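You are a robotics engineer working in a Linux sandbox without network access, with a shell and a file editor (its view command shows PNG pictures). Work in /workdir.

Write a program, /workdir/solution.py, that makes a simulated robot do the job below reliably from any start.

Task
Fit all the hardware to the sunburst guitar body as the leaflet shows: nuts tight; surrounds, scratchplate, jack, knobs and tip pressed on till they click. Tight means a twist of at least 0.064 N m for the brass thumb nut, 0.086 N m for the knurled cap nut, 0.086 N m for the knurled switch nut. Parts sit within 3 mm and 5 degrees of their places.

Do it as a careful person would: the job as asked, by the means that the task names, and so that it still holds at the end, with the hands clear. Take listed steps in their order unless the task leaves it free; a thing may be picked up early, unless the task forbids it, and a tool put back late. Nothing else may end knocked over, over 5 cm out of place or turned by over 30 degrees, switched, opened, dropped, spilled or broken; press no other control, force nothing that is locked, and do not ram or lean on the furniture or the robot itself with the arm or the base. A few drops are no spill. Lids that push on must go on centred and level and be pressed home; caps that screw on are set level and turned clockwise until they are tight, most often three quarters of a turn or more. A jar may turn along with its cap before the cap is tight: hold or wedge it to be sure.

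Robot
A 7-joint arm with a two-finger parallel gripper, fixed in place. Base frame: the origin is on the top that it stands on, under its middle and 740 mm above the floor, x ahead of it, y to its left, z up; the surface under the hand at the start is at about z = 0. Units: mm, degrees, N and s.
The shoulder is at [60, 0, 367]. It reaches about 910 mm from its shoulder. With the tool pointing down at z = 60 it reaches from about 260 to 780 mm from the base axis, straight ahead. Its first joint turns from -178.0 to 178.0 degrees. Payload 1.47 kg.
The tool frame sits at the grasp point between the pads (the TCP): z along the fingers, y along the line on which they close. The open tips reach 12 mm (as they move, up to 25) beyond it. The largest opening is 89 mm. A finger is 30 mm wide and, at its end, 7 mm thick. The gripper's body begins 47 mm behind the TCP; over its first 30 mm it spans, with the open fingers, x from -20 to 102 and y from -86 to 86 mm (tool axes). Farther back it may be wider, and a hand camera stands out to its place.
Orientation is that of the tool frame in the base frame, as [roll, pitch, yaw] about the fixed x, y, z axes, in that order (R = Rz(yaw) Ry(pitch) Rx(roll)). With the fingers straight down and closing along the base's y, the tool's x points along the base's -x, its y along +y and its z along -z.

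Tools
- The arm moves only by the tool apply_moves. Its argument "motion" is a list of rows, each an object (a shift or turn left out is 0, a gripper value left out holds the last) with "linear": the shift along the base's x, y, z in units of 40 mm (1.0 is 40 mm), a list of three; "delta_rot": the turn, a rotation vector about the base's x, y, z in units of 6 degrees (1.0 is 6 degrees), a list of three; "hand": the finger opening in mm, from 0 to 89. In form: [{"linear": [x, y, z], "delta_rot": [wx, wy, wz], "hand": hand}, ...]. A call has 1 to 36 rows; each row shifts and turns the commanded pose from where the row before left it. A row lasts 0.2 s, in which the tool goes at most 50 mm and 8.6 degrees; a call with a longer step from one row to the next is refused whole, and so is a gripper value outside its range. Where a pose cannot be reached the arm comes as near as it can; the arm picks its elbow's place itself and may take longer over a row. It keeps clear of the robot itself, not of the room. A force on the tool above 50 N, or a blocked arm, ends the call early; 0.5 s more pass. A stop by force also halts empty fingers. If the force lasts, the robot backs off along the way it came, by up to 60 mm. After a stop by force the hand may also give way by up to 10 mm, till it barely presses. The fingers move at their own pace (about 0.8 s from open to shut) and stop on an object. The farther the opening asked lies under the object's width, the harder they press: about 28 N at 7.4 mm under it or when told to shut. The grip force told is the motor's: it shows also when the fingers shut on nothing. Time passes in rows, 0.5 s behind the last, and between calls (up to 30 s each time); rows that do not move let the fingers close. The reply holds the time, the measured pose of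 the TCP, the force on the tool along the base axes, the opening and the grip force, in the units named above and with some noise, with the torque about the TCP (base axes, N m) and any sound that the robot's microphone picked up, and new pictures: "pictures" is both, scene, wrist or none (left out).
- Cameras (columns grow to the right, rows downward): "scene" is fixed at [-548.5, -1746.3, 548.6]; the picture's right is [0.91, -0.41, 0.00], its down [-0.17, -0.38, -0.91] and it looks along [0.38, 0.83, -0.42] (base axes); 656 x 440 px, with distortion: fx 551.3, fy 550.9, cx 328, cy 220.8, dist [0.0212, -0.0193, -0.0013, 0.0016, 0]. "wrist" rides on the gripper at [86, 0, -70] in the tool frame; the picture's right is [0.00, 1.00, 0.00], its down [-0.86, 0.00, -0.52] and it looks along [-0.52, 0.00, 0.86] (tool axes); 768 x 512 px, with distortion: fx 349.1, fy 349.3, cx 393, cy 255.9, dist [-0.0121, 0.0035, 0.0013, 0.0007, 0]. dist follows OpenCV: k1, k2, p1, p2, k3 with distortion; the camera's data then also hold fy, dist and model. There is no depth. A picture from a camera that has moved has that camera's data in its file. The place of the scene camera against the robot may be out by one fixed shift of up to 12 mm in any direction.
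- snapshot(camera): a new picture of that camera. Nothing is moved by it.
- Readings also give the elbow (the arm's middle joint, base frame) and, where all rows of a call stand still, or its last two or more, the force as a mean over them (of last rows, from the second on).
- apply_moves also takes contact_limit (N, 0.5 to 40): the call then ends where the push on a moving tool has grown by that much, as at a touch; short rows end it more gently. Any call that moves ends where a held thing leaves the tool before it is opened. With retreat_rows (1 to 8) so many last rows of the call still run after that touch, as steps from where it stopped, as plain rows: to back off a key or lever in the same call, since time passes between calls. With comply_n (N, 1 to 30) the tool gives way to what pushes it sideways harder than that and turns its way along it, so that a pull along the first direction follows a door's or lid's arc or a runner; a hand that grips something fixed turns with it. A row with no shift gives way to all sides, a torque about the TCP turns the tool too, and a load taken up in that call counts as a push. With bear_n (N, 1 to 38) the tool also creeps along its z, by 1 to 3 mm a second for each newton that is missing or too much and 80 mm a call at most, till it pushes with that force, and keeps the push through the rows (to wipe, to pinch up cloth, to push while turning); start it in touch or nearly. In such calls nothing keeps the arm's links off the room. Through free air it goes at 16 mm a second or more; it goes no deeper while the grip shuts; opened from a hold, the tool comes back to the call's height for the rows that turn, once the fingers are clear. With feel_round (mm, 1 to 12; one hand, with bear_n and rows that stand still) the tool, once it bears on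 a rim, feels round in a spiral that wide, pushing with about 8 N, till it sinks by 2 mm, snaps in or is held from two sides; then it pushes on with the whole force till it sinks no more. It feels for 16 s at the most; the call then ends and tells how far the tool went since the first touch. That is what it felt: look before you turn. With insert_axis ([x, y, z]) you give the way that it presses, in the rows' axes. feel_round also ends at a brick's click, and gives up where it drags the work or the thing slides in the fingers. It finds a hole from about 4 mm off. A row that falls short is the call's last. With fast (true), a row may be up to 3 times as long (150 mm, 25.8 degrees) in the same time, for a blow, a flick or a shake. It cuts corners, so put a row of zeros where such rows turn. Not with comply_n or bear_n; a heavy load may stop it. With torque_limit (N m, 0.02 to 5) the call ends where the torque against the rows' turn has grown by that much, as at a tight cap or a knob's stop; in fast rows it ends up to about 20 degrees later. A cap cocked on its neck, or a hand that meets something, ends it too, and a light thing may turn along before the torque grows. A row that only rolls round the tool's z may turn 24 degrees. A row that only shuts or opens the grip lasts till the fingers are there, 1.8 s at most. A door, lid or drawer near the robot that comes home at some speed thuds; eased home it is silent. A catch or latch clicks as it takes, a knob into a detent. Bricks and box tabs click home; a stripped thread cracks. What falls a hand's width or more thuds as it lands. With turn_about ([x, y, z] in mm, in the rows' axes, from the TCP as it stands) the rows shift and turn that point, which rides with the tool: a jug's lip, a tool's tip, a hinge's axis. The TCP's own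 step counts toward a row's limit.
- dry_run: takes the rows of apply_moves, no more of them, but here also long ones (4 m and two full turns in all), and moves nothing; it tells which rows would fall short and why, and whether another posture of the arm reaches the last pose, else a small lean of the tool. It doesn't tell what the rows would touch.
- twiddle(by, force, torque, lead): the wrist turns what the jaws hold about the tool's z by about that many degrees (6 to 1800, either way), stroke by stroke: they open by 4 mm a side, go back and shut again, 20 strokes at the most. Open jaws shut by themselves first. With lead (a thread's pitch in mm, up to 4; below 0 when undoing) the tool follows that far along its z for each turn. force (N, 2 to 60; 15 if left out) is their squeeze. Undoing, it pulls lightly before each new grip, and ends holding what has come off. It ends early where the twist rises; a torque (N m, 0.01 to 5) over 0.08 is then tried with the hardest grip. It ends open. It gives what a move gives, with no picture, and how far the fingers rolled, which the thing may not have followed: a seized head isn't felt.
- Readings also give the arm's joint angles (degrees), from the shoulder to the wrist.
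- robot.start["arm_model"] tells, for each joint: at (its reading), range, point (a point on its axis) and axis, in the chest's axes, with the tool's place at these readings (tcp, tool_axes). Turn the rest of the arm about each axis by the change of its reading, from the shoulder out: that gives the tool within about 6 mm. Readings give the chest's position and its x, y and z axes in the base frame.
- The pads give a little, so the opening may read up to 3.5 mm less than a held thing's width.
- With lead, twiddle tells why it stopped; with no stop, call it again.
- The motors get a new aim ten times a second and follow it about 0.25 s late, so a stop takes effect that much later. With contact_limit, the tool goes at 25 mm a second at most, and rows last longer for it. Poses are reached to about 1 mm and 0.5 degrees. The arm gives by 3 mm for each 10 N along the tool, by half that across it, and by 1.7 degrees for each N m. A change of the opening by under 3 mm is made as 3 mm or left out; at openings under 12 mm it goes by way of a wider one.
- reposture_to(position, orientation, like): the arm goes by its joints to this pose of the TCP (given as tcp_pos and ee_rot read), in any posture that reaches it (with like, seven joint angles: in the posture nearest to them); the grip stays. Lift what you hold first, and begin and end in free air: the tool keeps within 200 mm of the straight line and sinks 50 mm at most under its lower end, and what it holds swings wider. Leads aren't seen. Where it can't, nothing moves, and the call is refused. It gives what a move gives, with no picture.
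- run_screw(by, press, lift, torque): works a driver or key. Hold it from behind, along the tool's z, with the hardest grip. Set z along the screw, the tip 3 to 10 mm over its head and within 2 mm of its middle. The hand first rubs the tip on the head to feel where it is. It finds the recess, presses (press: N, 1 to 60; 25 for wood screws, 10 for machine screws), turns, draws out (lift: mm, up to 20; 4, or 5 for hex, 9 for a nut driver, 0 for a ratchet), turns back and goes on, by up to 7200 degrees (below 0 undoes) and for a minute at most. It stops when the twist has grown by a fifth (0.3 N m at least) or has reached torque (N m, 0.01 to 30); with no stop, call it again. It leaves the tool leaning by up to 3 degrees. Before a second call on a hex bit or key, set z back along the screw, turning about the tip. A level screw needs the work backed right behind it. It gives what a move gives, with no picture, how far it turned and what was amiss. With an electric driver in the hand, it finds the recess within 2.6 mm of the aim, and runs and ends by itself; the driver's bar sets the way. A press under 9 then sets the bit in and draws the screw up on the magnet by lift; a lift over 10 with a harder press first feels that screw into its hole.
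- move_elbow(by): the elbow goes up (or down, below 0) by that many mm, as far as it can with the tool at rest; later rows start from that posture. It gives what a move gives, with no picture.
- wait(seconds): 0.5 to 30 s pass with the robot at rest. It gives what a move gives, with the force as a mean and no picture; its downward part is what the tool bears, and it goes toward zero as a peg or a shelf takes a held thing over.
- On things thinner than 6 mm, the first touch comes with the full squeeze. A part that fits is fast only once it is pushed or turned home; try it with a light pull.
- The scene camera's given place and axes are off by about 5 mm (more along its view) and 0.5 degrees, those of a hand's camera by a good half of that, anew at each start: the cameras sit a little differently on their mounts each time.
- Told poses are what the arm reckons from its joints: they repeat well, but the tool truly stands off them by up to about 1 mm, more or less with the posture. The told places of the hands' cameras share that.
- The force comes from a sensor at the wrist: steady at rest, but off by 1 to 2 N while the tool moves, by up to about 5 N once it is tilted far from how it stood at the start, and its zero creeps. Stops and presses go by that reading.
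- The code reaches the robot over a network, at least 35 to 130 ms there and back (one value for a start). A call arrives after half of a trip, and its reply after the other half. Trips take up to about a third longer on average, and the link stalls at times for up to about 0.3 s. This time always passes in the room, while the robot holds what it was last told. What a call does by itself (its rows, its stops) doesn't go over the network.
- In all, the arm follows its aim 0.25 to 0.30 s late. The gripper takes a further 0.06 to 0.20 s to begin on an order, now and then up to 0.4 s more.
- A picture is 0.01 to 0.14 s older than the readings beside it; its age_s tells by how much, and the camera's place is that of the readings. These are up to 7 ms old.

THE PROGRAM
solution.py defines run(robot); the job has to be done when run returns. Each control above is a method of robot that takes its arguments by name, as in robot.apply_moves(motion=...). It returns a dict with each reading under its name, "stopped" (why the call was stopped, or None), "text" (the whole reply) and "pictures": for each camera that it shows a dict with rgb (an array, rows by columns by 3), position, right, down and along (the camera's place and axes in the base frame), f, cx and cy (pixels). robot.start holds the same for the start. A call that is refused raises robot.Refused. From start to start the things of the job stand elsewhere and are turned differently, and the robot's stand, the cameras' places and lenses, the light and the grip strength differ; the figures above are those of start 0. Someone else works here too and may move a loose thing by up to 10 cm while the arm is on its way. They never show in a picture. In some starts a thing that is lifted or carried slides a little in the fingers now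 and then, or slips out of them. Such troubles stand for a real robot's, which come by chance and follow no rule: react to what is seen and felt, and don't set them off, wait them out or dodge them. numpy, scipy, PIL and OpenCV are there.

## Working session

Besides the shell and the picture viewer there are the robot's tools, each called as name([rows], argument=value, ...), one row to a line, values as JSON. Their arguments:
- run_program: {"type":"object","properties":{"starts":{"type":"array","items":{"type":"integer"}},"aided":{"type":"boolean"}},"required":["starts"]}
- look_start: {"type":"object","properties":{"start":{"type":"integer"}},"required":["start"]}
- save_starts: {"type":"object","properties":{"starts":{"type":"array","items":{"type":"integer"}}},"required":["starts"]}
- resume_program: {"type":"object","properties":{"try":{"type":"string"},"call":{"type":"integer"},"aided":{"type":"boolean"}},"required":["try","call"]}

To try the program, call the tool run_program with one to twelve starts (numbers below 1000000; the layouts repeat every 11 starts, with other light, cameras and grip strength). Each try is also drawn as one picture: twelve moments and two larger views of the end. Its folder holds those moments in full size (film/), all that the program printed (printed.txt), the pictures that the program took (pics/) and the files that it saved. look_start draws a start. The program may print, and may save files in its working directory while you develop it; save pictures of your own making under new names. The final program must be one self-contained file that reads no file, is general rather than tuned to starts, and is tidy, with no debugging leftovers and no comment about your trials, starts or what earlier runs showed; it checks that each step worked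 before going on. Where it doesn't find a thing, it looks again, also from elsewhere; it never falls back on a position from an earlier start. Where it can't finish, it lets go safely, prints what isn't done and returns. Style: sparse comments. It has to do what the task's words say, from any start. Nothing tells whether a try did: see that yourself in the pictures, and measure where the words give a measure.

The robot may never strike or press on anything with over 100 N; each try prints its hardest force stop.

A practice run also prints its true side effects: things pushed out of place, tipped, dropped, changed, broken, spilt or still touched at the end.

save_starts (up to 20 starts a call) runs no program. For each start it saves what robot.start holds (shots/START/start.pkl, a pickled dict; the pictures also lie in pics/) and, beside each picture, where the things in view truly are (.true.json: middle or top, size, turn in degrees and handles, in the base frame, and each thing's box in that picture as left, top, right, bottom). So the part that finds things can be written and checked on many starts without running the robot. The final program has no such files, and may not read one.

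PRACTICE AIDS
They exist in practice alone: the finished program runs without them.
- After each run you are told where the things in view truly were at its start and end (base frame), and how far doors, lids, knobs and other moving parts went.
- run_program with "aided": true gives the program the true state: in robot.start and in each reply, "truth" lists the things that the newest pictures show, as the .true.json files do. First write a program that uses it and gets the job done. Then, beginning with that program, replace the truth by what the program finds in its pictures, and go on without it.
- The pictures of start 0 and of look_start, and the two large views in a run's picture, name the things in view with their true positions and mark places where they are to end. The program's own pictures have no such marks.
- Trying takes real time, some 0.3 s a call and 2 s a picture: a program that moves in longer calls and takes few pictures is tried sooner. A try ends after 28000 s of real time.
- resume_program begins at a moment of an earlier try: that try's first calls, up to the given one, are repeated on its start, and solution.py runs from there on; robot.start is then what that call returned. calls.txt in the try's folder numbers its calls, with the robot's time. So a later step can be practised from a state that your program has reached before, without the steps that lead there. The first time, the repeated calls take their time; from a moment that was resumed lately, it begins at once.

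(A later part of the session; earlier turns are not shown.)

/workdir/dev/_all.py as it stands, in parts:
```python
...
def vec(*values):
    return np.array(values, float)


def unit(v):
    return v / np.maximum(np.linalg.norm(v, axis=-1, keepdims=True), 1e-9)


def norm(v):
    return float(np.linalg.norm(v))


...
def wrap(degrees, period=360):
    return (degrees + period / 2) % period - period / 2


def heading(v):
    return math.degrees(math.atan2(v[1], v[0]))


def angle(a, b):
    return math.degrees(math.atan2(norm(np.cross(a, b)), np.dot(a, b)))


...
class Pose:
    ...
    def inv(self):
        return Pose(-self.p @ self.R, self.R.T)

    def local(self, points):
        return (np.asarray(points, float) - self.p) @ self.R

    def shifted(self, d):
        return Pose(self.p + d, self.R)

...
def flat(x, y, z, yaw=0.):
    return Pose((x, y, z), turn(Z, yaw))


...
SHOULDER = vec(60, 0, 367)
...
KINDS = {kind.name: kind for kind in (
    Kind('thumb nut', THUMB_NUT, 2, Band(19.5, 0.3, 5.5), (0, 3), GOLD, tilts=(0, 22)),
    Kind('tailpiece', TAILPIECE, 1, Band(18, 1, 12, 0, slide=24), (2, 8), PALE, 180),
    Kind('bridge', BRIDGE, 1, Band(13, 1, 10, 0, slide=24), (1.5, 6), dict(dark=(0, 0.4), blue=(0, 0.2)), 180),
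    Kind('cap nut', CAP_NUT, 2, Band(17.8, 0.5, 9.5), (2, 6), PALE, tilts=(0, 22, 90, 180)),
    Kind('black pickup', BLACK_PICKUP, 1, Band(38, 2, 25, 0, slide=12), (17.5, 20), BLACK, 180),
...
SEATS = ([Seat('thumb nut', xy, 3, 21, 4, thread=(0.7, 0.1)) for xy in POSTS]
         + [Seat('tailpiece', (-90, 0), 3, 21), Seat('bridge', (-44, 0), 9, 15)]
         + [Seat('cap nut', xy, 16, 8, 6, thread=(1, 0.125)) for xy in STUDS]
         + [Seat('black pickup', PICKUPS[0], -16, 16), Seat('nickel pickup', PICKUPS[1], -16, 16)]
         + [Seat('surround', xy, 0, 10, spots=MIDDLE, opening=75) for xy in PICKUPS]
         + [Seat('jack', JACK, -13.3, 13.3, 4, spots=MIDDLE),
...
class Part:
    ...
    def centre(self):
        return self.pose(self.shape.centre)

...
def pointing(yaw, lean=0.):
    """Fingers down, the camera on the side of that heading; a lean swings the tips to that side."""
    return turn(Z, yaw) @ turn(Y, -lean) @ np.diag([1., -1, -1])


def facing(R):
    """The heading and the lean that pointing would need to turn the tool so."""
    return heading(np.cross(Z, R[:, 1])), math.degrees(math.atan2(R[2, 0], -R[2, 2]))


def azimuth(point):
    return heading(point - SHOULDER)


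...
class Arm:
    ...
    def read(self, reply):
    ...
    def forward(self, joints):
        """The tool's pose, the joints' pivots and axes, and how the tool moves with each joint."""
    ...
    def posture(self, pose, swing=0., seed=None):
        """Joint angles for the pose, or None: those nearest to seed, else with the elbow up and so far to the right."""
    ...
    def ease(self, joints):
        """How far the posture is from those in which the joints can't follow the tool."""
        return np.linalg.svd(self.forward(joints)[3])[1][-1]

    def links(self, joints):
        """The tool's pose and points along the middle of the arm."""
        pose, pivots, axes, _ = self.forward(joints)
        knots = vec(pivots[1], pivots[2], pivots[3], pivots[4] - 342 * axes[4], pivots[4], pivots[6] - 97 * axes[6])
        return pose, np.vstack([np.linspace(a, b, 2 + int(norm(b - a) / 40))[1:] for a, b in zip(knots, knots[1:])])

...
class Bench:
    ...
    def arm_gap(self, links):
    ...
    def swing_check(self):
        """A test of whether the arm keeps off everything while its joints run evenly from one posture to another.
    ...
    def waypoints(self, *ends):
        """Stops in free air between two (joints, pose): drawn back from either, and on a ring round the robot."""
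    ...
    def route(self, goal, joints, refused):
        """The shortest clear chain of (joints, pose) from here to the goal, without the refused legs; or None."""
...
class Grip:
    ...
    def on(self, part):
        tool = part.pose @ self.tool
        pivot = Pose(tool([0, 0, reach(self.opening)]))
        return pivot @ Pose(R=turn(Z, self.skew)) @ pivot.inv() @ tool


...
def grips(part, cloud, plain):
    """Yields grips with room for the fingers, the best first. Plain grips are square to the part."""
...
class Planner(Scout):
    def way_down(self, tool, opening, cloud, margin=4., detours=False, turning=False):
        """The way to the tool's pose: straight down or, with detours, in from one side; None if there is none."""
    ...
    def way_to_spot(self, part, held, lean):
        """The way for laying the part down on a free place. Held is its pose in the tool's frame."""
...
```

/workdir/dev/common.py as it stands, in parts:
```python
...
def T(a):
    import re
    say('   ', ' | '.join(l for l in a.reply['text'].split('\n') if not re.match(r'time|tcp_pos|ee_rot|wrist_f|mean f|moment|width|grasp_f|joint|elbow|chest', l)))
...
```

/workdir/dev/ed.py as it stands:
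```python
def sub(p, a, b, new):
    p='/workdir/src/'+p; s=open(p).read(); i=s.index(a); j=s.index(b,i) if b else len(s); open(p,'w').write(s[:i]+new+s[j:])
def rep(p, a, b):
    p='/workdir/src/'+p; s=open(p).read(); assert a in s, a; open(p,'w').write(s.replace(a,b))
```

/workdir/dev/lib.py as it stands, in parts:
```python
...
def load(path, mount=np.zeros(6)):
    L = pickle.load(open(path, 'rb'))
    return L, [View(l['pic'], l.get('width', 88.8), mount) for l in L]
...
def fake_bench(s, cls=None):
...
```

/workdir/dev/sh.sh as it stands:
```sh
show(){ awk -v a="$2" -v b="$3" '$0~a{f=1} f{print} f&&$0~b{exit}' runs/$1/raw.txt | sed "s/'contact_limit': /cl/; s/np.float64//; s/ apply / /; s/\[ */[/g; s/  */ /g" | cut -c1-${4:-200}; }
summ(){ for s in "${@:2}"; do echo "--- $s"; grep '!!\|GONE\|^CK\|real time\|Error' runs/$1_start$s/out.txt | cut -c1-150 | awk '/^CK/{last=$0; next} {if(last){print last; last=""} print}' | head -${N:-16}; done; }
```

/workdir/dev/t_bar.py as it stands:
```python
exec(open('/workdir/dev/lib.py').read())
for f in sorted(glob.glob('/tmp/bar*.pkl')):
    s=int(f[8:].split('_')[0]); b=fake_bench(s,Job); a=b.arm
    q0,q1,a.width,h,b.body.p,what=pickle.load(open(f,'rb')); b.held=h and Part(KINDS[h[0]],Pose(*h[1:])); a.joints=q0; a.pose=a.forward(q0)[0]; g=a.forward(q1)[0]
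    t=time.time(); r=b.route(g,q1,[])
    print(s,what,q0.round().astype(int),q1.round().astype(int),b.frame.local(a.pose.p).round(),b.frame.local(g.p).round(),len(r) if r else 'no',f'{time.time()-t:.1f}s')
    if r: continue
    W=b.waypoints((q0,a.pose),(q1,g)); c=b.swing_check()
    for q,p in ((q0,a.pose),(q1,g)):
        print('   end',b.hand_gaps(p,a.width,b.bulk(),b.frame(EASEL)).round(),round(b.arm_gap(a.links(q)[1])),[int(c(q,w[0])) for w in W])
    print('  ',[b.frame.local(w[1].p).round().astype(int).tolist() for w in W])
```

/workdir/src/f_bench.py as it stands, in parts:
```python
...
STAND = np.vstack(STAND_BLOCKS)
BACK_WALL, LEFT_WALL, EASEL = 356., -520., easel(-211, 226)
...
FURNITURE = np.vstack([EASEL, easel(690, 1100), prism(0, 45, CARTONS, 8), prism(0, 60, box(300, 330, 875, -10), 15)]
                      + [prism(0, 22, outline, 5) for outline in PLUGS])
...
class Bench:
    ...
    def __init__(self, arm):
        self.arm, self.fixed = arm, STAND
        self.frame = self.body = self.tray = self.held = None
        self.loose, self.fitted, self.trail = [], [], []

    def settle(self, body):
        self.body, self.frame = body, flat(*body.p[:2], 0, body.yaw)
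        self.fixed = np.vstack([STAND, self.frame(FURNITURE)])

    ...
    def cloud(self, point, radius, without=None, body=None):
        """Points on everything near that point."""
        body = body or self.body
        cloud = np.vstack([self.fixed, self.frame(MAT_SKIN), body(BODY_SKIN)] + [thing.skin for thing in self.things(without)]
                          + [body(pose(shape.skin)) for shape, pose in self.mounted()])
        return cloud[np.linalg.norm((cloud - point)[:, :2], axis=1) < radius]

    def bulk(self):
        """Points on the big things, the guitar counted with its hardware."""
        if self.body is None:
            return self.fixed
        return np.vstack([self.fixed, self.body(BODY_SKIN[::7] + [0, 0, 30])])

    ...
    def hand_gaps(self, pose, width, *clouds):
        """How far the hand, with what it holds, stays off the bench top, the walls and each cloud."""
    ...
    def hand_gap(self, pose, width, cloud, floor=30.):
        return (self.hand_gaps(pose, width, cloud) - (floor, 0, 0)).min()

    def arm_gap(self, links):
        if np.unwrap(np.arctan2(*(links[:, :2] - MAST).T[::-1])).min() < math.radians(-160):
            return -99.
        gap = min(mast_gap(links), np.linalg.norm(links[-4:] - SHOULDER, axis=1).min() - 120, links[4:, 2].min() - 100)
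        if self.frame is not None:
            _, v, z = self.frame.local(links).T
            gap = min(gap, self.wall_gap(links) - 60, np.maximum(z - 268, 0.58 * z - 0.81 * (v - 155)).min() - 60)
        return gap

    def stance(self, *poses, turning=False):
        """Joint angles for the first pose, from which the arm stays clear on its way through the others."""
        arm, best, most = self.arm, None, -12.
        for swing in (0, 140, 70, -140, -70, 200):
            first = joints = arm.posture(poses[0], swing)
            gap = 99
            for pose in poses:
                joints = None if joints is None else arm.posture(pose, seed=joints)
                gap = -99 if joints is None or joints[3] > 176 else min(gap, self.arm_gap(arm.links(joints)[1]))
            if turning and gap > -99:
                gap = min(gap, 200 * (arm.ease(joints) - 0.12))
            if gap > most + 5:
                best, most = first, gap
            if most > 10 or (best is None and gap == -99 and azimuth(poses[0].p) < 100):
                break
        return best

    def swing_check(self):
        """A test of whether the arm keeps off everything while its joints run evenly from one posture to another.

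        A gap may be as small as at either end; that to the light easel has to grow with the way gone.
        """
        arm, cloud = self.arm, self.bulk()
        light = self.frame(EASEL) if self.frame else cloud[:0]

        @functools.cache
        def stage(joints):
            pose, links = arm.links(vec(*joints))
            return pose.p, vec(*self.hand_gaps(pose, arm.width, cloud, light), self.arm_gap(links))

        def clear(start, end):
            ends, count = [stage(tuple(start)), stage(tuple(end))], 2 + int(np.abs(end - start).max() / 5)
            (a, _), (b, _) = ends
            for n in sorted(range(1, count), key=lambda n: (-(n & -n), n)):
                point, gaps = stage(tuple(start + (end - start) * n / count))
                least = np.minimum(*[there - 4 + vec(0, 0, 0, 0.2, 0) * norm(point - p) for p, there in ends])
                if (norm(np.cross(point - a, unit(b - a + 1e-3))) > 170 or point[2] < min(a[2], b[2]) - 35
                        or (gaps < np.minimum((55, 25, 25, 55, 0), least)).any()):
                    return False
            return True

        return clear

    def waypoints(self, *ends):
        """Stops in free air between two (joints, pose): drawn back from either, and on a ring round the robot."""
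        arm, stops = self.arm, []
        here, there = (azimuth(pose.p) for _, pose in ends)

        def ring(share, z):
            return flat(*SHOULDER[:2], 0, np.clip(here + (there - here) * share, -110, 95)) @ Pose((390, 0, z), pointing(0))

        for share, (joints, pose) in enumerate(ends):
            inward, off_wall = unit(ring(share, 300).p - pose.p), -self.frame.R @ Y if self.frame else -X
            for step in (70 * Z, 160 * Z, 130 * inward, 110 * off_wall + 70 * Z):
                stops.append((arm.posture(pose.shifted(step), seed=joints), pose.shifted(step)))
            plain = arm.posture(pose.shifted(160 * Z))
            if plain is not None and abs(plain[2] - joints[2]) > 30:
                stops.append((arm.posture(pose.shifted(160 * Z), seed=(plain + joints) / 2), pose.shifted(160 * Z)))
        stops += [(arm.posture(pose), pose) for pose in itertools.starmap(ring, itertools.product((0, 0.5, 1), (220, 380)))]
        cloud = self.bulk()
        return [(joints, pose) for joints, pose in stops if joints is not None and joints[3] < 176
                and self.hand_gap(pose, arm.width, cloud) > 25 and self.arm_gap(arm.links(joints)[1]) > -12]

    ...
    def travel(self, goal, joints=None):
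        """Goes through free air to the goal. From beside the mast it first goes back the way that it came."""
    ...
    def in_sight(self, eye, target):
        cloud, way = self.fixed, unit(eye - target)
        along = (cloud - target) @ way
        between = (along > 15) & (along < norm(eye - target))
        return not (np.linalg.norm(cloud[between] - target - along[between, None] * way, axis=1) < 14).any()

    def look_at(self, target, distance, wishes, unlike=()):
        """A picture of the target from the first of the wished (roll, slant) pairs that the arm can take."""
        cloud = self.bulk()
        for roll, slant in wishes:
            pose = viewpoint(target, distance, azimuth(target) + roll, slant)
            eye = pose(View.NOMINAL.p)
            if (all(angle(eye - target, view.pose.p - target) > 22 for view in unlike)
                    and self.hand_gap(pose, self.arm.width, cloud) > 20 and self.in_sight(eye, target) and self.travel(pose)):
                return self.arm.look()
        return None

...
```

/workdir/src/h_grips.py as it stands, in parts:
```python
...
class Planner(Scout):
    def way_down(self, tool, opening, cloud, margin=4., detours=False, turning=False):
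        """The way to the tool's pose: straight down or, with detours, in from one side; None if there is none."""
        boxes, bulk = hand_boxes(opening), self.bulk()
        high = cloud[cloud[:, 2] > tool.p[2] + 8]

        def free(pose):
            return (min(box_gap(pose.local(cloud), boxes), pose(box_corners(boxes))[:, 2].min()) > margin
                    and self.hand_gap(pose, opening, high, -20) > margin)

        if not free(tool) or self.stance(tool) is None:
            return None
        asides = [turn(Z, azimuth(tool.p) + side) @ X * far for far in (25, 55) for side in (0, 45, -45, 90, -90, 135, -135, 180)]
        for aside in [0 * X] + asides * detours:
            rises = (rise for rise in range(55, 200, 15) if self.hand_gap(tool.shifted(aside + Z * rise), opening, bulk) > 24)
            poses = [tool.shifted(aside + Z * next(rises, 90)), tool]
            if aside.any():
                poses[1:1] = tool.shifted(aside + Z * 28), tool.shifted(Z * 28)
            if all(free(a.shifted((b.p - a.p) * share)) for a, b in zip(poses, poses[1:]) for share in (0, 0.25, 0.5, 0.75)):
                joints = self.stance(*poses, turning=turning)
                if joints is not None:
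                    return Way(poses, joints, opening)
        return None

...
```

```bash
cd /workdir; export OMP_NUM_THREADS=1; cat > /tmp/t1.py <<'EOF'
exec(open('/workdir/dev/lib.py').read())
f=sorted(glob.glob('/tmp/bar0*.pkl'))[0]
s=0; b=fake_bench(s,Job); a=b.arm
q0,q1,a.width,h,b.body.p,what=pickle.load(open(f,'rb')); b.held=h and Part(KINDS[h[0]],Pose(*h[1:])); a.joints=q0; a.pose=a.forward(q0)[0]; g=a.forward(q1)[0]
W=[(q0,a.pose),(q1,g)]+b.waypoints((q0,a.pose),(q1,g)); c=b.swing_check()
for i,w in enumerate(W): print(i,w[0].round().astype(int),''.join(str(int(c(w[0],v[0]))) for v in W))
for i,j in ((7,10),(10,15),(7,15),(1,15)):
    P=vec(*[a.forward(q)[0].p for q in np.linspace(W[i][0],W[j][0],7)]); print(i,j,P[:,2].round(),np.linalg.norm(np.cross(P-P[0],unit(P[-1]-P[0]+1e-3)),axis=1).round())
r=b.route(g,q1,[]); print(r)
EOF
python3 /tmp/t1.py
```

```text
0 [-62   7   0 160   0  14  28] 10111100001111111
1 [-77  28 100 162 -53  36  41] 01000011110000000
2 [-62 -10   0 159   0  30  28] 10111100001111111
3 [-62 -24   0 154   0  50  28] 10111100000111111
4 [-62 -10   0 149   0  42  28] 10111100001111111
5 [-77 -17  -5 166  -3  31  11] 10111100001111110
6 [-91  42 121 160 -44  54  38] 01000011110000000
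7 [-93  50 135 151 -35  72  36] 01000011110000000
8 [-78  35 115 145 -38  58  34] 01000011110000000
9 [-96  58 139 175 -39  62  50] 01000011110000000
10 [  1 -40  30 153  21  65 -14] 10101100001111111
11 [-62  -6   0 143   0  43   0] 10111100001111111
12 [-62 -17   0 126   0  71   0] 10111100001111111
13 [-14  -6   0 143   0  43   0] 10111100001111111
14 [-14 -17   0 126   0  71   0] 10111100001111111
15 [ 34  -6   0 143   0  43   0] 10111100001111111
16 [ 34 -17   0 126   0  71   0] 10111000001111111
7 10 [293. 211. 167. 154. 169. 214. 293.] [  0.  70. 131. 159. 146.  91.   0.]
10 15 [293. 292. 286. 275. 261. 242. 220.] [ 0. 10. 15. 17. 15.  9.  0.]
7 15 [293. 217. 157. 121. 117. 152. 220.] [  0.  89. 151. 175. 155.  92.   0.]
1 15 [133. 104.  92. 100. 125. 167. 220.] [ 0. 10. 24. 39. 44. 32.  0.]
None
```

```bash
cd /workdir; export OMP_NUM_THREADS=1; cat > /tmp/t1.py <<'EOF'
exec(open('/workdir/dev/lib.py').read())
for s in (0,1,2,7,3,5,10):
  b=fake_bench(s,Job); a=b.arm
  for seat in SEATS:
    if not seat.thread: continue
    p=b.body(seat.place.p)+Z*22; o=[]
    for sw in (0,35,70,100,140):
        q=a.posture(Pose(p,pointing(azimuth(p))),sw)
        o.append('-' if q is None else f'{a.ease(q):.3f} {q[[1,2,3,5]].round().astype(int).tolist()} m{b.arm_gap(a.links(q)[1]):.0f}')
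    print(s,seat.kind.name[:5],f'r{norm((p-SHOULDER)[:2]):.0f}',' | '.join(o))
EOF
python3 /tmp/t1.py; . dev/sh.sh; grep -n 'twidd' runs/030_start1/raw.txt | sed -n '1,3p;12,22p' | cut -c1-330
```

```text
0 thumb r352 0.220 [15, 0, 152, 12] m141 | 0.216 [17, 18, 152, 13] m145 | 0.227 [20, 33, 150, 17] m149 | 0.253 [24, 43, 149, 21] m152 | 0.299 [31, 54, 147, 28] m157
0 thumb r289 0.134 [9, 0, 165, 6] m89 | 0.126 [11, 23, 163, 8] m96 | 0.146 [15, 41, 161, 12] m107 | 0.181 [19, 52, 159, 17] m115 | 0.238 [27, 61, 158, 25] m122
0 cap n r379 0.256 [16, 0, 147, 17] m140 | 0.258 [17, 19, 147, 18] m144 | 0.272 [20, 35, 146, 21] m149 | 0.299 [24, 46, 144, 25] m152 | 0.344 [31, 56, 143, 31] m157
0 cap n r314 0.173 [8, 0, 160, 12] m111 | 0.163 [10, 31, 159, 13] m115 | 0.181 [15, 48, 158, 16] m123 | 0.217 [20, 57, 156, 21] m130 | 0.278 [27, 65, 155, 28] m137
0 switc r354 0.222 [16, 0, 152, 12] m146 | 0.219 [17, 17, 151, 13] m149 | 0.230 [20, 32, 150, 17] m151 | 0.254 [24, 43, 148, 21] m153 | 0.301 [31, 53, 147, 28] m156
1 thumb r308 0.161 [11, 0, 161, 8] m107 | 0.154 [12, 21, 160, 10] m113 | 0.170 [16, 38, 158, 14] m123 | 0.202 [21, 49, 156, 18] m130 | 0.256 [28, 59, 155, 25] m138
1 thumb r248 0.073 [5, 0, 172, 3] m51 | 0.070 [7, 30, 170, 5] m63 | 0.102 [12, 50, 167, 10] m76 | 0.141 [17, 60, 166, 16] m83 | 0.202 [25, 68, 165, 24] m89
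1 cap n r338 0.203 [11, 0, 156, 13] m133 | 0.200 [12, 25, 155, 15] m136 | 0.215 [16, 43, 153, 18] m144 | 0.247 [21, 52, 152, 22] m150 | 0.303 [29, 61, 151, 29] m156
1 cap n r277 0.127 [4, 0, 167, 9] m75 | 0.094 [7, 48, 166, 11] m81 | 0.126 [12, 61, 164, 15] m91 | 0.171 [18, 67, 163, 19] m99 | 0.239 [26, 72, 161, 26] m106
1 switc r306 0.158 [11, 0, 161, 8] m105 | 0.150 [12, 21, 160, 9] m111 | 0.166 [16, 38, 158, 13] m121 | 0.198 [20, 49, 157, 18] m129 | 0.253 [28, 59, 155, 25] m136
2 thumb r440 0.331 [25, 0, 134, 20] m139 | 0.332 [26, 14, 134, 21] m143 | 0.338 [29, 26, 133, 24] m147 | 0.353 [32, 36, 132, 28] m151 | 0.379 [38, 47, 130, 34] m156
2 thumb r391 0.269 [20, 0, 145, 16] m136 | 0.268 [21, 15, 144, 17] m141 | 0.277 [24, 29, 143, 20] m145 | 0.298 [27, 39, 141, 24] m149 | 0.337 [34, 50, 140, 30] m154
2 cap n r476 0.379 [27, 0, 127, 26] m138 | 0.381 [28, 14, 127, 27] m142 | 0.389 [31, 27, 126, 29] m147 | 0.400 [34, 37, 125, 33] m151 | 0.415 [41, 48, 123, 39] m156
2 cap n r426 0.315 [21, 0, 138, 21] m132 | 0.318 [22, 16, 137, 22] m140 | 0.332 [25, 30, 136, 25] m144 | 0.352 [29, 40, 135, 28] m148 | 0.384 [36, 51, 134, 34] m153
2 switc r373 0.246 [18, 0, 148, 14] m143 | 0.244 [19, 16, 148, 15] m147 | 0.253 [22, 31, 146, 18] m151 | 0.276 [26, 41, 145, 22] m154 | 0.318 [32, 52, 143, 29] m158
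7 thumb r377 0.251 [18, 0, 148, 14] m141 | 0.249 [19, 16, 147, 16] m145 | 0.259 [22, 31, 146, 19] m149 | 0.281 [26, 41, 144, 23] m152 | 0.323 [33, 52, 143, 29] m157
7 thumb r318 0.174 [12, 0, 159, 9] m117 | 0.168 [13, 20, 158, 11] m122 | 0.182 [17, 37, 156, 14] m131 | 0.213 [21, 47, 155, 19] m139 | 0.266 [28, 58, 153, 26] m146
7 cap n r407 0.291 [19, 0, 142, 19] m140 | 0.294 [20, 17, 141, 20] m144 | 0.309 [23, 32, 140, 23] m148 | 0.331 [27, 42, 139, 27] m152 | 0.369 [34, 53, 137, 33] m157
7 cap n r348 0.216 [12, 0, 154, 14] m138 | 0.214 [14, 23, 153, 15] m142 | 0.229 [17, 40, 152, 19] m146 | 0.260 [22, 50, 150, 23] m150 | 0.313 [29, 60, 149, 29] m155
7 switc r353 0.221 [16, 0, 152, 12] m145 | 0.217 [17, 17, 151, 13] m148 | 0.228 [20, 32, 150, 17] m151 | 0.253 [24, 43, 148, 21] m153 | 0.299 [31, 54, 147, 28] m157
3 thumb r348 0.213 [15, 0, 153, 12] m92 | 0.209 [16, 18, 153, 13] m127 | 0.221 [19, 33, 151, 16] m140 | 0.247 [23, 44, 150, 21] m143 | 0.294 [30, 54, 148, 27] m148
3 thumb r291 0.137 [9, 0, 164, 7] m68 | 0.128 [11, 23, 163, 8] m98 | 0.148 [15, 41, 161, 13] m109 | 0.182 [19, 52, 159, 17] m110 | 0.240 [27, 61, 158, 25] m110
3 cap n r379 0.256 [16, 0, 147, 17] m78 | 0.257 [17, 19, 147, 18] m114 | 0.272 [20, 35, 146, 21] m138 | 0.299 [24, 46, 144, 25] m141 | 0.344 [31, 56, 143, 31] m146
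3 cap n r323 0.184 [9, 0, 159, 12] m48 | 0.176 [11, 28, 158, 14] m82 | 0.193 [15, 46, 156, 17] m98 | 0.228 [20, 56, 155, 21] m104 | 0.287 [28, 64, 153, 28] m104
3 switc r322 0.179 [12, 0, 158, 9] m120 | 0.173 [14, 20, 157, 11] m125 | 0.187 [17, 36, 155, 14] m134 | 0.216 [22, 47, 154, 19] m142 | 0.269 [29, 57, 152, 26] m149
5 thumb r388 0.266 [19, 0, 145, 15] m101 | 0.265 [20, 16, 145, 17] m132 | 0.274 [23, 30, 143, 20] m139 | 0.295 [27, 40, 142, 24] m143 | 0.334 [34, 51, 140, 30] m148
5 thumb r328 0.187 [13, 0, 157, 10] m85 | 0.182 [14, 19, 156, 11] m122 | 0.195 [18, 36, 154, 15] m139 | 0.224 [22, 46, 153, 19] m143 | 0.275 [29, 57, 151, 26] m147
5 cap n r418 0.304 [20, 0, 140, 20] m89 | 0.307 [21, 17, 139, 21] m124 | 0.321 [24, 31, 138, 24] m138 | 0.343 [28, 41, 137, 28] m141 | 0.378 [35, 52, 135, 34] m146
5 cap n r355 0.226 [13, 0, 152, 15] m68 | 0.225 [14, 22, 152, 16] m107 | 0.240 [18, 39, 150, 19] m135 | 0.270 [22, 49, 149, 23] m142 | 0.321 [30, 59, 147, 30] m146
5 switc r371 0.244 [18, 0, 149, 14] m138 | 0.242 [19, 16, 148, 15] m142 | 0.252 [22, 31, 147, 18] m146 | 0.274 [26, 41, 145, 22] m150 | 0.317 [32, 52, 144, 29] m155
10 thumb r378 0.253 [18, 0, 147, 15] m75 | 0.252 [19, 16, 147, 16] m110 | 0.261 [22, 30, 145, 19] m137 | 0.283 [26, 41, 144, 23] m140 | 0.325 [33, 52, 142, 29] m145
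10 thumb r327 0.187 [13, 0, 157, 10] m48 | 0.181 [14, 20, 156, 11] m85 | 0.195 [18, 36, 154, 15] m102 | 0.224 [22, 46, 153, 19] m107 | 0.275 [29, 57, 151, 26] m107
10 cap n r413 0.299 [20, 0, 140, 20] m62 | 0.302 [21, 17, 140, 21] m99 | 0.316 [24, 31, 139, 24] m133 | 0.339 [28, 42, 138, 27] m139 | 0.374 [34, 53, 136, 33] m143
10 cap n r362 0.234 [14, 0, 151, 15] m31 | 0.234 [15, 21, 150, 17] m68 | 0.250 [19, 38, 149, 20] m92 | 0.278 [23, 48, 148, 24] m103 | 0.328 [30, 58, 146, 30] m110
10 switc r327 0.186 [13, 0, 157, 10] m124 | 0.180 [14, 19, 156, 11] m129 | 0.193 [18, 35, 155, 15] m138 | 0.222 [22, 46, 153, 19] m145 | 0.274 [29, 56, 152, 26] m153
108:100 t194 twidd 0   {'by': 74.84029272973723, 'force': 15, 'lead': 0.7, 'torque': 0.1} -> [-43.4  36.8  32.8] [-179.6   -0.2  -44.1] F [ 0.2 -0.1 -0.2] Mz 0.01 w 29.2 fingers rolled: 75.0 ; strokes: 2 [ 45   9 -11 162   9   9  69]
110:102 t207 twidd 0   {'by': 150.0392455327178, 'force': 15, 'lead': 0.7, 'torque': 0.1} -> [-43.7  36.5  27.6] [-179.8    0.2  -44.8] F [ 0.1 -0.2 -0.2] Mz 0.01 w 29.2 fingers rolled: 150.0 ; strokes: 2 [ 43  10  -9 161  12   9  68]
112:104 t219 twidd 0   {'by': 150.53715111315955, 'force': 15, 'lead': 0.7, 'torque': 0.1} -> [-42.8  37.3  27.8] [-179.8    0.1  -44.8] F [ 0.3 -0.1 -0.1] Mz 0.01 w 29.7 fingers rolled: 150.0 ; strokes: 2 [ 42  10  -8 161  10   9  69]
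130:122 t331 twidd 0   {'by': 150.0392455327178, 'force': 15, 'lead': 0.7, 'torque': 0.1} -> [-43.6  36.5  27.2] [179.9  -0.1 -44.8] F [ 0.1 -0.2 -0.3] Mz 0.01 w 30.5 fingers rolled: 150.0 ; strokes: 2 [ 38  10  -5 161   5   9  73]
132:124 t344 twidd 0   {'by': 150.43924553271782, 'force': 15, 'lead': 0.7, 'torque': 0.1} -> [-43.2  37.1  27.2] [179.9  -0.1 -44.6] F [ 0.3 -0.2 -0.4] Mz 0.0 w 29.2 fingers rolled: 150.0 ; strokes: 2 [ 38  10  -5 161   5   9  73]
134:126 t356 twidd 0   {'by': 150.0387219294231, 'force': 15, 'lead': 0.7, 'torque': 0.1} -> [-43.4  36.9  26.2] [179.9   0.  -44.6] F [ 0.3 -0.3 -0.2] Mz 0.01 w 29.7 fingers rolled: 150.0 ; strokes: 2 [ 38  10  -4 161   5   9  73]
136:128 t376 twidd 0   {'by': 150.339070999704, 'force': 15, 'lead': 0.7, 'torque': 0.1} -> [-43.6  36.7  28.1] [180.    0.   23.8] F [ 0.2 -0.5 -0.1] Mz 0.01 w 30.5 fingers rolled: 106.0 ; strokes: 3 ; stopped: the twist at the wrist rose to the torque asked for [ 22  10   8 161  -9   9  15]
138:130 t390 twidd 0   {'by': 150.13994367540636, 'force': 15, 'lead': 0.7, 'torque': 0.1} -> [-43.6  36.7  28.3] [179.8  -0.1 102.1] F [ 0.2  0.  -0.4] Mz 0.01 w 29.2 fingers rolled: 2.0 ; strokes: 2 ; stopped: the twist at the wrist rose to the torque asked for [  4  11  22 160 -25  10 -52]
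173:156 t442 twidd 0   {'by': 74.90013025521728, 'force': 15, 'lead': 0.7, 'torque': 0.1} -> [-43.6 -37.9  32.6] [179.9   0.1 -29.5] F [ 0.3 -0.5 -0.4] Mz 0.01 w 29.2 fingers rolled: 75.0 ; strokes: 2 [ 47   2  -6 173   2   6  69]
175:158 t454 twidd 0   {'by': 150.10117745223673, 'force': 15, 'lead': 0.7, 'torque': 0.1} -> [-43.  -36.8  26.4] [179.9  -0.1 -29.8] F [ 0.1 -0.5 -0.4] Mz 0.01 w 29.2 fingers rolled: 150.0 ; strokes: 2 [ 53   4 -10 172   9   4  64]
177:160 t467 twidd 0   {'by': 150.30065385532194, 'force': 15, 'lead': 0.7, 'torque': 0.1} -> [-43.5 -38.1  28.4] [179.7   0.1 -30. ] F [ 0.2 -0.5 -0.5] Mz 0.01 w 29.2 fingers rolled: 150.0 ; strokes: 2 [ 46   4  -4 172   3   4  69]
179:162 t479 twidd 0   {'by': 150.10187558535523, 'force': 15, 'lead': 0.7, 'torque': 0.1} -> [-43.7 -36.4  28.3] [-179.9    0.   -29.3] F [ 0.2 -0.6 -0.5] Mz 0.01 w 29.7 fingers rolled: 150.0 ; strokes: 2 [ 45   4  -4 172   3   4  68]
181:164 t489 twidd 0   {'by': 150.0027482557406, 'force': 15, 'lead': 0.7, 'torque': 0.1} -> [-38.6 -46.9  25.2] [-180.     0.1   60.3] F [-2.3 -2.6  0. ] Mz -0.01 w 19.7 stops so far: 1, the hardest at 67 N ; stopped: the force on the tool passed its limit at 67 N (the readings are from after the stop); the commanded pose is no
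```

```bash
cd /workdir; export OMP_NUM_THREADS=1; cat > /tmp/e1.py <<'EOF'
exec(open('/workdir/dev/ed.py').read())
sub('f_bench.py', '    def waypoints', '        cloud = self.bulk()\n        return [(joints', '''    def waypoints(self, *ends):
        """Stops in free air between two (joints, pose): drawn back from either, and on rings round the robot."""
        arm, stops = self.arm, []
        here, there = (azimuth(pose.p) for _, pose in ends)

        def ring(side, radius, z):
            return flat(*SHOULDER[:2], 0, np.clip(side, -110, 95)) @ Pose((radius, 0, z), pointing(0))

        for joints, pose in ends:
            side, off_wall = azimuth(pose.p), -self.frame.R @ Y if self.frame else -X
            for step in (70 * Z, 160 * Z, 130 * unit(ring(side, 390, 300).p - pose.p), 110 * off_wall + 70 * Z):
                stops.append((arm.posture(pose.shifted(step), seed=joints), pose.shifted(step)))
            if abs(joints[2]) > 30:
                for pose in (ring(side + aside, 460, 190) for aside in (0, -40, 40)):
                    stops += [(arm.posture(pose, swing * np.sign(joints[2])), pose) for swing in (0, 100)]
        for pose in (ring(side, 390, z) for side in (here, (here + there) / 2, there) for z in (220, 380)):
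            stops.append((arm.posture(pose), pose))
''')
rep('f_bench.py','for swing in (0, 140, 70, -140, -70, 200):','for swing in (0, 100, 140, 60, -100, -140, 200):')
rep('f_bench.py','gap = min(gap, 200 * (arm.ease(joints) - 0.12))','gap = min(gap, 300 * (arm.ease(joints) - 0.09))')
EOF
python3 /tmp/e1.py; python3 dev/t_bar.py
```

```text
0 seat thumb nut [-62   7   0 160   0  14  28] [-77  28 100 162 -53  36  41] [ 399. -123.   91.] [-44. -37. 133.] 3 0.2s
10 seat black knob [ 10  20   0 140   0  20  -5] [ 28  28  80 149 -49  37  29] [451.  99.  84.] [-122. -112.  132.] 4 0.3s
10 seat black knob [ 32  23   0 133   0  23   2] [  6  28  96 159 -52  36  44] [310. 194.  84.] [ -68. -122.  132.] 3 0.2s
10 bridge [ 25  32  12 129  58  -2 -71] [ 31  31   0 113   0  37 118] [340. 254.  71.] [339. 280. 116.] 3 0.3s
10 spot [ 50  39  89 141 -48  62  22] [-23   1 -42 165 -32  17 -57] [-135. -258.  166.] [ 472. -346.   96.] 3 0.2s
8 Sblack knob [ 19  26  11 127  71  13  74] [  19   43    1  106   89   54 -143] [300. 212. 115.] [270. 307. 119.] no 0.1s
   end [ 87. 112.  43.  43.] 146 [1, 0, 1, 1, 0, 0, 0, 0, 0, 0, 0, 0]
   end [94.  9. 11. 11.] 80 [0, 0, 0, 0, 0, 0, 0, 0, 0, 0, 0, 0]
   [[300, 212, 185], [300, 212, 275], [279, 139, 221], [300, 102, 185], [252, 209, 202], [270, 197, 189], [264, 84, 220], [264, 84, 380], [247, 88, 220], [247, 88, 380], [230, 92, 220], [230, 92, 380]]
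8 spot [  21   31    8  116  114   24 -142] [  13   49   -2   94   53   69 -143] [298. 293. 145.] [324. 226.  85.] 2 0.1s
9 seat thumb nut [-43   6   0 165   0   9   2] [-21  28 100 162 -53  36  37] [ 450. -230.   81.] [-44. -37. 133.] 3 0.2s
```

```bash
cd /workdir; export OMP_NUM_THREADS=1; cat > /tmp/e1.py <<'EOF'
exec(open('/workdir/dev/ed.py').read())
rep('f_bench.py','''    def arm_gap(self, links):''','''    def easel_gap(self, pose, width):
        """The hand's gap to the leaflet's easel and to the walls."""
        return self.hand_gaps(pose, width, self.easel)[1:].min()

    def arm_gap(self, links):''')
rep('f_bench.py',"self.arm, self.fixed = arm, STAND\n","self.arm, self.fixed, self.easel = arm, STAND, STAND[:0]\n")
rep('f_bench.py',"        self.fixed = np.vstack([STAND, self.frame(FURNITURE)])","        self.fixed, self.easel = np.vstack([STAND, self.frame(FURNITURE)]), self.frame(EASEL)")
rep('f_bench.py',"        light = self.frame(EASEL) if self.frame else cloud[:0]\n","")
rep('f_bench.py',"arm.width, cloud, light)","arm.width, cloud, self.easel)")
rep('f_bench.py',"""            if (all(angle(eye - target, view.pose.p - target) > 22 for view in unlike)
                    and self.hand_gap(pose, self.arm.width, cloud) > 20 and self.in_sight(eye, target) and self.travel(pose)):""",
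"""            if (all(angle(eye - target, view.pose.p - target) > 22 for view in unlike) and self.easel_gap(pose, self.arm.width) > 35
                    and self.hand_gap(pose, self.arm.width, cloud) > 20 and self.in_sight(eye, target) and self.travel(pose)):""")
rep('h_grips.py',"""            if all(free(a.shifted((b.p - a.p) * share)) for a, b in zip(poses, poses[1:]) for share in (0, 0.25, 0.5, 0.75)):""",
"""            if self.easel_gap(poses[0], opening) > 22 and all(
                    free(a.shifted((b.p - a.p) * share)) for a, b in zip(poses, poses[1:]) for share in (0, 0.25, 0.5, 0.75)):""")
EOF
python3 /tmp/e1.py; rm /tmp/bar*; (SV=1 timeout 560 python3 dev/t_travel.py 0 2 4 6 8 10 > /tmp/ta.txt 2>&1 &  SV=1 timeout 560 python3 dev/t_travel.py 1 3 5 7 9 > /tmp/tb.txt 2>&1; wait); cat /tmp/ta.txt /tmp/tb.txt
```

```text
0 20s DRAG battery -110 | gold knob t0 0>0 | NOPRESS scratchplate | switch nut t23 -23>0 | DRAG gold knob -0 | black knob t0 -10>-10 | tip t88 -8>70
2 46s thumb nut t0 -10>-10 | thumb nut t0 -20>-20 | cap nut t0 -10>-10 | surround t0 20>20 | jack t0 -10>-10 | black knob t11 1>-10 | NONE tip [ 392. -192.    6.] | 
4 35s black pickup~37 | surround t0 0>0 | DRAG nickel pickup -100 | surround~35 | DRAG jack 0 | DRAG battery -160 | battery t0 sk12 40>40 | black knob t0 0>0 | tip t85 55>-20 | washer t17 -17>0 | DRAG gold knob -40 | gold knob t0 0>0 | black knob t0 -10>-10 | seat black knob~81 | press~88 | seat black knob~114 | press~118
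6 22s thumb nut t23 -23>0 | bridge t0 -10>-10 | Scap nut~-123 | cap nut t27 17>-10 | surround~39 | surround~35 | DRAG battery -110 | DRAG gold knob 0 | black knob t75 1>70 | tip t93 -8>70
8 37s thumb nut t21 -21>0 | tailpiece t0 0>0 | Scap nut~-31 | cap nut t28 18>-10 | surround~37 | surround~35 | DRAG battery -110 | battery t0 sk24 50>50 | DRAG gold knob 0 | gold knob t0 0>0 | black knob views 1 | BARRED Sblack knob | black knob t0 60>60 | tip t88 -13>-13 | tip t90 -5>70
10 27s thumb nut t0 -10>-10 | Sthumb nut~59 | thumb nut t23 13>-10 | Sblack pickup~72 | BARRED spot | black pickup t0 -10>-10 | DRAG nickel pickup -40 | nickel pickup~37 | surround~44 | DRAG jack -0 | seat jack~62 | press~59 | DRAG battery -110 | DRAG gold knob 0 | Sgold knob~23 | gold knob t84 4>4 | gold knob t90 65>-25 | seat black knob~77 | press~84 | seat black knob~101 | press~108
1 36s seat thumb nut~102 | bridge t0 -10>-10 | Scap nut~-129 | cap nut t29 19>-10 | DRAG surround -60 | DRAG jack 0 | DRAG battery -170 | NOPRESS scratchplate | switch nut t20 -20>0 | DRAG gold knob -50 | DRAG black knob -70 | tip t87 2>2 | tip t90 0>0 | tip t90 0>0 | tip t90 0>0 | NOWAY tip | 
3 29s black pickup~43 | nickel pickup t0 0>0 | DRAG nickel pickup -90 | surround~35 | surround~36 | DRAG jack -0 | DRAG battery -160 | DRAG gold knob -30 | gold knob t20 -11>-30 | seat black knob~85 | press~92 | seat black knob~118 | press~120 | tip t87 -7>70
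5 23s BARRED seat tailpiece | Scap nut~-84 | cap nut t28 18>-10 | black pickup~37 | surround~41 | DRAG battery -110 | washer t15 5>2 | switch nut t0 0>0 | DRAG gold knob 0 | black knob t89 -24>65 | tip t94 1>1 | tip t90 0>0 | tip t90 0>0 | tip t90 0>0 | NOWAY tip | 
7 21s tailpiece t0 sk24 -10>-10 | BARRED seat tailpiece | bridge t0 -20>-20 | surround t0 0>0 | DRAG battery -60 | NOPRESS scratchplate | gold knob t19 9>-10 | Sgold knob~47 | gold knob t88 -13>70 | tip t90 70>-10
9 66s thumb nut t21 -21>0 | cap nut t0 -10>-10 | black pickup~43 | Ssurround~37 | surround t0 0>0 | nickel pickup t0 0>0 | DRAG nickel pickup -90 | DRAG jack 0 | DRAG battery -160 | tip t87 -17>70 | scratchplate t0 sk36 0>0 | DRAG gold knob -30 | gold knob t180 -20>70 | Sgold knob~-30 | gold knob t90 -20>70 | gold knob t90 40>-34 | black knob views 2 | black knob t180 70>-20 | black knob t90 -10>70 | seat black knob~85 | press~92 | Sblack knob~-68 | black knob t20 10>-10 | seat black knob~117 | press~120
```

```bash
cd /workdir; export OMP_NUM_THREADS=1; python3 dev/t_bar.py; cat > /tmp/t1.py <<'EOF'
exec(open('/workdir/dev/lib.py').read())
for s,name in ((2,'tip'),(1,'tip'),(5,'tip'),(1,'cap nut'),(6,'cap nut')):
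    b=fake_bench(s,Job); a=b.arm
    for p in [p for p in b.loose if p.kind.name==name and (name=='tip' or p.pose.tilt>5)]:
        if name=='tip': b.loose=[p]
        print(s,name,b.frame.local(p.centre).round(),p.centre.round(),'r',round(norm((p.centre-SHOULDER)[:2])),'t',round(p.pose.tilt),'head',round(heading(p.pose.axis)-azimuth(p.centre)))
        cloud=b.cloud(p.centre,330,p); k=0
        for g in itertools.islice(grips(p,cloud,False),400):
            w=b.way_down(g.on(p),g.opening,cloud,detours=True); T=g.on(p)
            if w or k<3:
                k+=1
                print('   ',f'c{g.cost:.1f} lean {facing(T.R)[1]:.0f}>{g.lean:.0f} roll {wrap(facing(T.R)[0]-azimuth(T.p)):.0f}', w and (w.joints.round(), a.posture(T,seed=w.joints).round()), 'nat',None if a.posture(T) is None else a.posture(T).round(), w and bool(b.way_to_spot(p,g.tool.inv(),g.lean)))
                if k>3: break
EOF
python3 /tmp/t1.py
```

```text
10 spot [ 62  45  72 141 -61  55  29] [-23   1 -42 165 -32  17 -57] [-135. -258.   96.] [ 472. -346.   96.] no 0.3s
   end [ 55. 247.  22.  99.] 0 [0, 0, 0, 0, 0, 0, 0, 0, 0, 0, 0, 0, 0, 0, 0, 0, 0, 0, 0, 0, 0, 0, 0]
   end [ 55. 564.  65.  99.] 88 [0, 0, 0, 0, 0, 0, 0, 1, 1, 1, 1, 1, 1, 1, 1, 1, 1, 0, 0, 1, 1, 1, 1]
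   [[-117, -156, 174], [-141, 53, 190], [-141, 53, 190], [-141, 53, 190], [-141, 53, 190], [-141, 53, 190], [-141, 53, 190], [472, -346, 166], [472, -346, 256], [529, -368, 211], [472, -456, 166], [639, -412, 190], [639, -412, 190], [430, -647, 190], [430, -647, 190], [647, -97, 190], [647, -97, 190], [-88, 8, 220], [-88, 8, 380], [276, 142, 220], [276, 142, 380], [574, -386, 220], [574, -386, 380]]
5 seat tailpiece [ 31  37   0 103   0  40 117] [ 86   7   0 147   0  26  41] [299. 262. 112.] [-90.  -0. 130.] no 0.2s
   end [85. 26. 28. 28.] 34 [0, 0, 0, 0, 0, 0, 0, 0, 0, 0, 0, 0, 0, 0]
   end [103. 254.  28.  99.] 80 [0, 0, 1, 1, 1, 1, 1, 1, 1, 1, 1, 1, 1, 1]
   [[299, 262, 182], [299, 262, 272], [277, 174, 205], [299, 152, 182], [-90, 0, 200], [-90, 0, 290], [-92, 3, 260], [-90, -110, 200], [255, 85, 220], [255, 85, 380], [71, 86, 220], [71, 86, 380], [-93, 3, 220], [-93, 3, 380]]
7 seat tailpiece [-16  33   0 116   0  31  90] [ 43   6   0 148   0  25  43] [310. 230.  82.] [-90.  -0. 130.] no 0.2s
   end [55. 59. 32. 32.] 66 [0, 0, 0, 0, 0, 0, 0, 0, 0, 0, 0, 0, 0, 0]
   end [103. 254.  28.  99.] 139 [0, 0, 1, 1, 1, 1, 1, 1, 1, 1, 1, 1, 1, 1]
   [[310, 230, 152], [310, 230, 242], [291, 164, 193], [310, 120, 152], [-90, 0, 200], [-90, 0, 290], [-97, 7, 260], [-90, -110, 200], [274, 101, 220], [274, 101, 380], [75, 104, 220], [75, 104, 380], [-99, 10, 220], [-99, 10, 380]]
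8 Sblack knob [ 23  28   4 117  31  27  98] [  17   42    1  108   88   55 -145] [314. 243. 133.] [285. 287. 114.] no 0.1s
   end [105.  68.  54.  54.] 118 [1, 1, 0, 1, 0, 0, 0, 0, 0, 0, 0, 0, 0]
   end [89. 30. 25. 25.] 94 [0, 0, 0, 0, 0, 0, 0, 0, 0, 0, 0, 0, 0]
   [[314, 243, 203], [314, 243, 293], [288, 155, 225], [314, 133, 203], [285, 287, 274], [264, 193, 202], [285, 177, 184], [268, 83, 220], [268, 83, 380], [255, 86, 220], [255, 86, 380], [242, 89, 220], [242, 89, 380]]
2 tip [ 392. -192.    6.] [ 145. -126.    6.] r 152 t 88 head 73
    c-0.5 lean 68>-10 roll -112 None nat [  6.  47. -14. 140. -17.  59. 171.] None
    c0.4 lean 63>-25 roll -114 None nat [  6.  43. -15. 143. -18.  55. 171.] None
    c0.5 lean 58>-20 roll -113 None nat [  5.  39. -16. 148. -20.  49. 171.] None
1 tip [234. 123.   6.] [ 410. -115.    6.] r 368 t 87 head 132
    c3.4 lean 67>-10 roll -49 None nat None None
    c17.1 lean 2>2 roll -47 (array([-18.,  15.,  -1., 150.,  -5.,  14.,  52.]), array([-17.,  27.,  -2., 147.,  -6.,   5.,  53.])) nat [-18.  27.  -2. 147.  -8.   5.  54.] True
    c17.5 lean 12>12 roll -47 (array([ -8.,  14., -13., 152., -44.,   8.,  89.]), array([  2.,  29., -25., 146., -58.,  -4., 105.])) nat [ -9.  28. -15. 143. -74.   1. 118.] True
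    c17.6 lean -8>-8 roll -48 (array([-22.,  10.,   2., 145.,  11.,  30.,  37.]), array([-23.,  27.,   4., 143.,  14.,  16.,  33.])) nat [-22.  27.   3. 142.  16.  16.  32.] True
5 tip [325. 155.   6.] [493. 201.   6.] r 477 t 94 head 83
    c0.4 lean 69>-25 roll -99 None nat [ 46.  67.   6.  84. -57.  89. 157.] None
    c0.6 lean 64>-20 roll -99 None nat [ 46.  62.   5.  89. -55.  83. 157.] None
    c1.7 lean 59>-25 roll -99 None nat [ 45.  58.   3.  94. -53.  77. 156.] None
    c16.3 lean 1>1 roll 84 (array([ 24.,  27.,   0., 127.,   2.,  26., -86.]), array([ 24.,  36.,   1., 125.,   2.,  19., -86.])) nat [ 24.  36.   0. 125.   2.  19. -86.] True
1 cap nut [366. -38.  19.] [ 251. -248.   19.] r 313 t 29 head 210
    c-7.8 lean 19>-10 roll 31 (array([  82.,  -11., -129.,  156.,  111.,   -0., -137.]), array([ 116.,  -22., -168.,  148.,  139.,    8., -169.])) nat [ -66.   22.   13.  148.  140.    7. -171.] True
    c-7.7 lean 29>0 roll 31 None nat None None
    c-7.0 lean 9>-20 roll 31 (array([-79.,   4.,  31., 166.,  35.,   3., -61.]), array([-81.,  23.,  31., 163.,  36., -13., -66.])) nat [-54.  23. -16. 159. -57. -15.  11.] True
    c-6.6 lean -1>-30 roll 31 (array([-52.,   3.,  -2., 162.,  -2.,  16., -29.]), array([-52.,  18.,  -2., 160.,  -2.,   4., -29.])) nat [-52.  18.  -2. 160.  -4.   4. -27.] True
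6 cap nut [363. -88.  19.] [350.   2.  19.] r 290 t 27 head -160
    c-8.0 lean 17>-10 roll 21 (array([ 119.,  -11., -123.,  172.,    7.,  -14.,  -34.]), array([ 139.,  -32., -145.,  171.,   15.,  -34.,  -46.])) nat [ -2.  28. -11. 171. -24. -35. -10.] True
    c-7.8 lean 27>0 roll 21 (array([  90.,   12.,  -82.,  166.,  132.,   22., -140.]), array([  70.,   34.,  -56.,  164.,  141.,   42., -136.])) nat [   8.   18.   -8.  159.  151.   25. -171.] True
    c-7.2 lean 7>-20 roll 21 (array([ 60.,   1., -51., 170.,  41.,   4., -53.]), array([  45.,   24.,  -29.,  155.,  106.,   12., -107.])) nat [  2.  21. -14. 167. -34. -15.   2.] True
    c-6.7 lean -3>-30 roll 21 (array([  5.,   1.,  -5., 165.,  -3.,  17., -18.]), array([  4.,  16.,  -3., 163.,  -0.,   4., -20.])) nat [  1.  16.  -2. 163.  -6.   4. -15.] True
```

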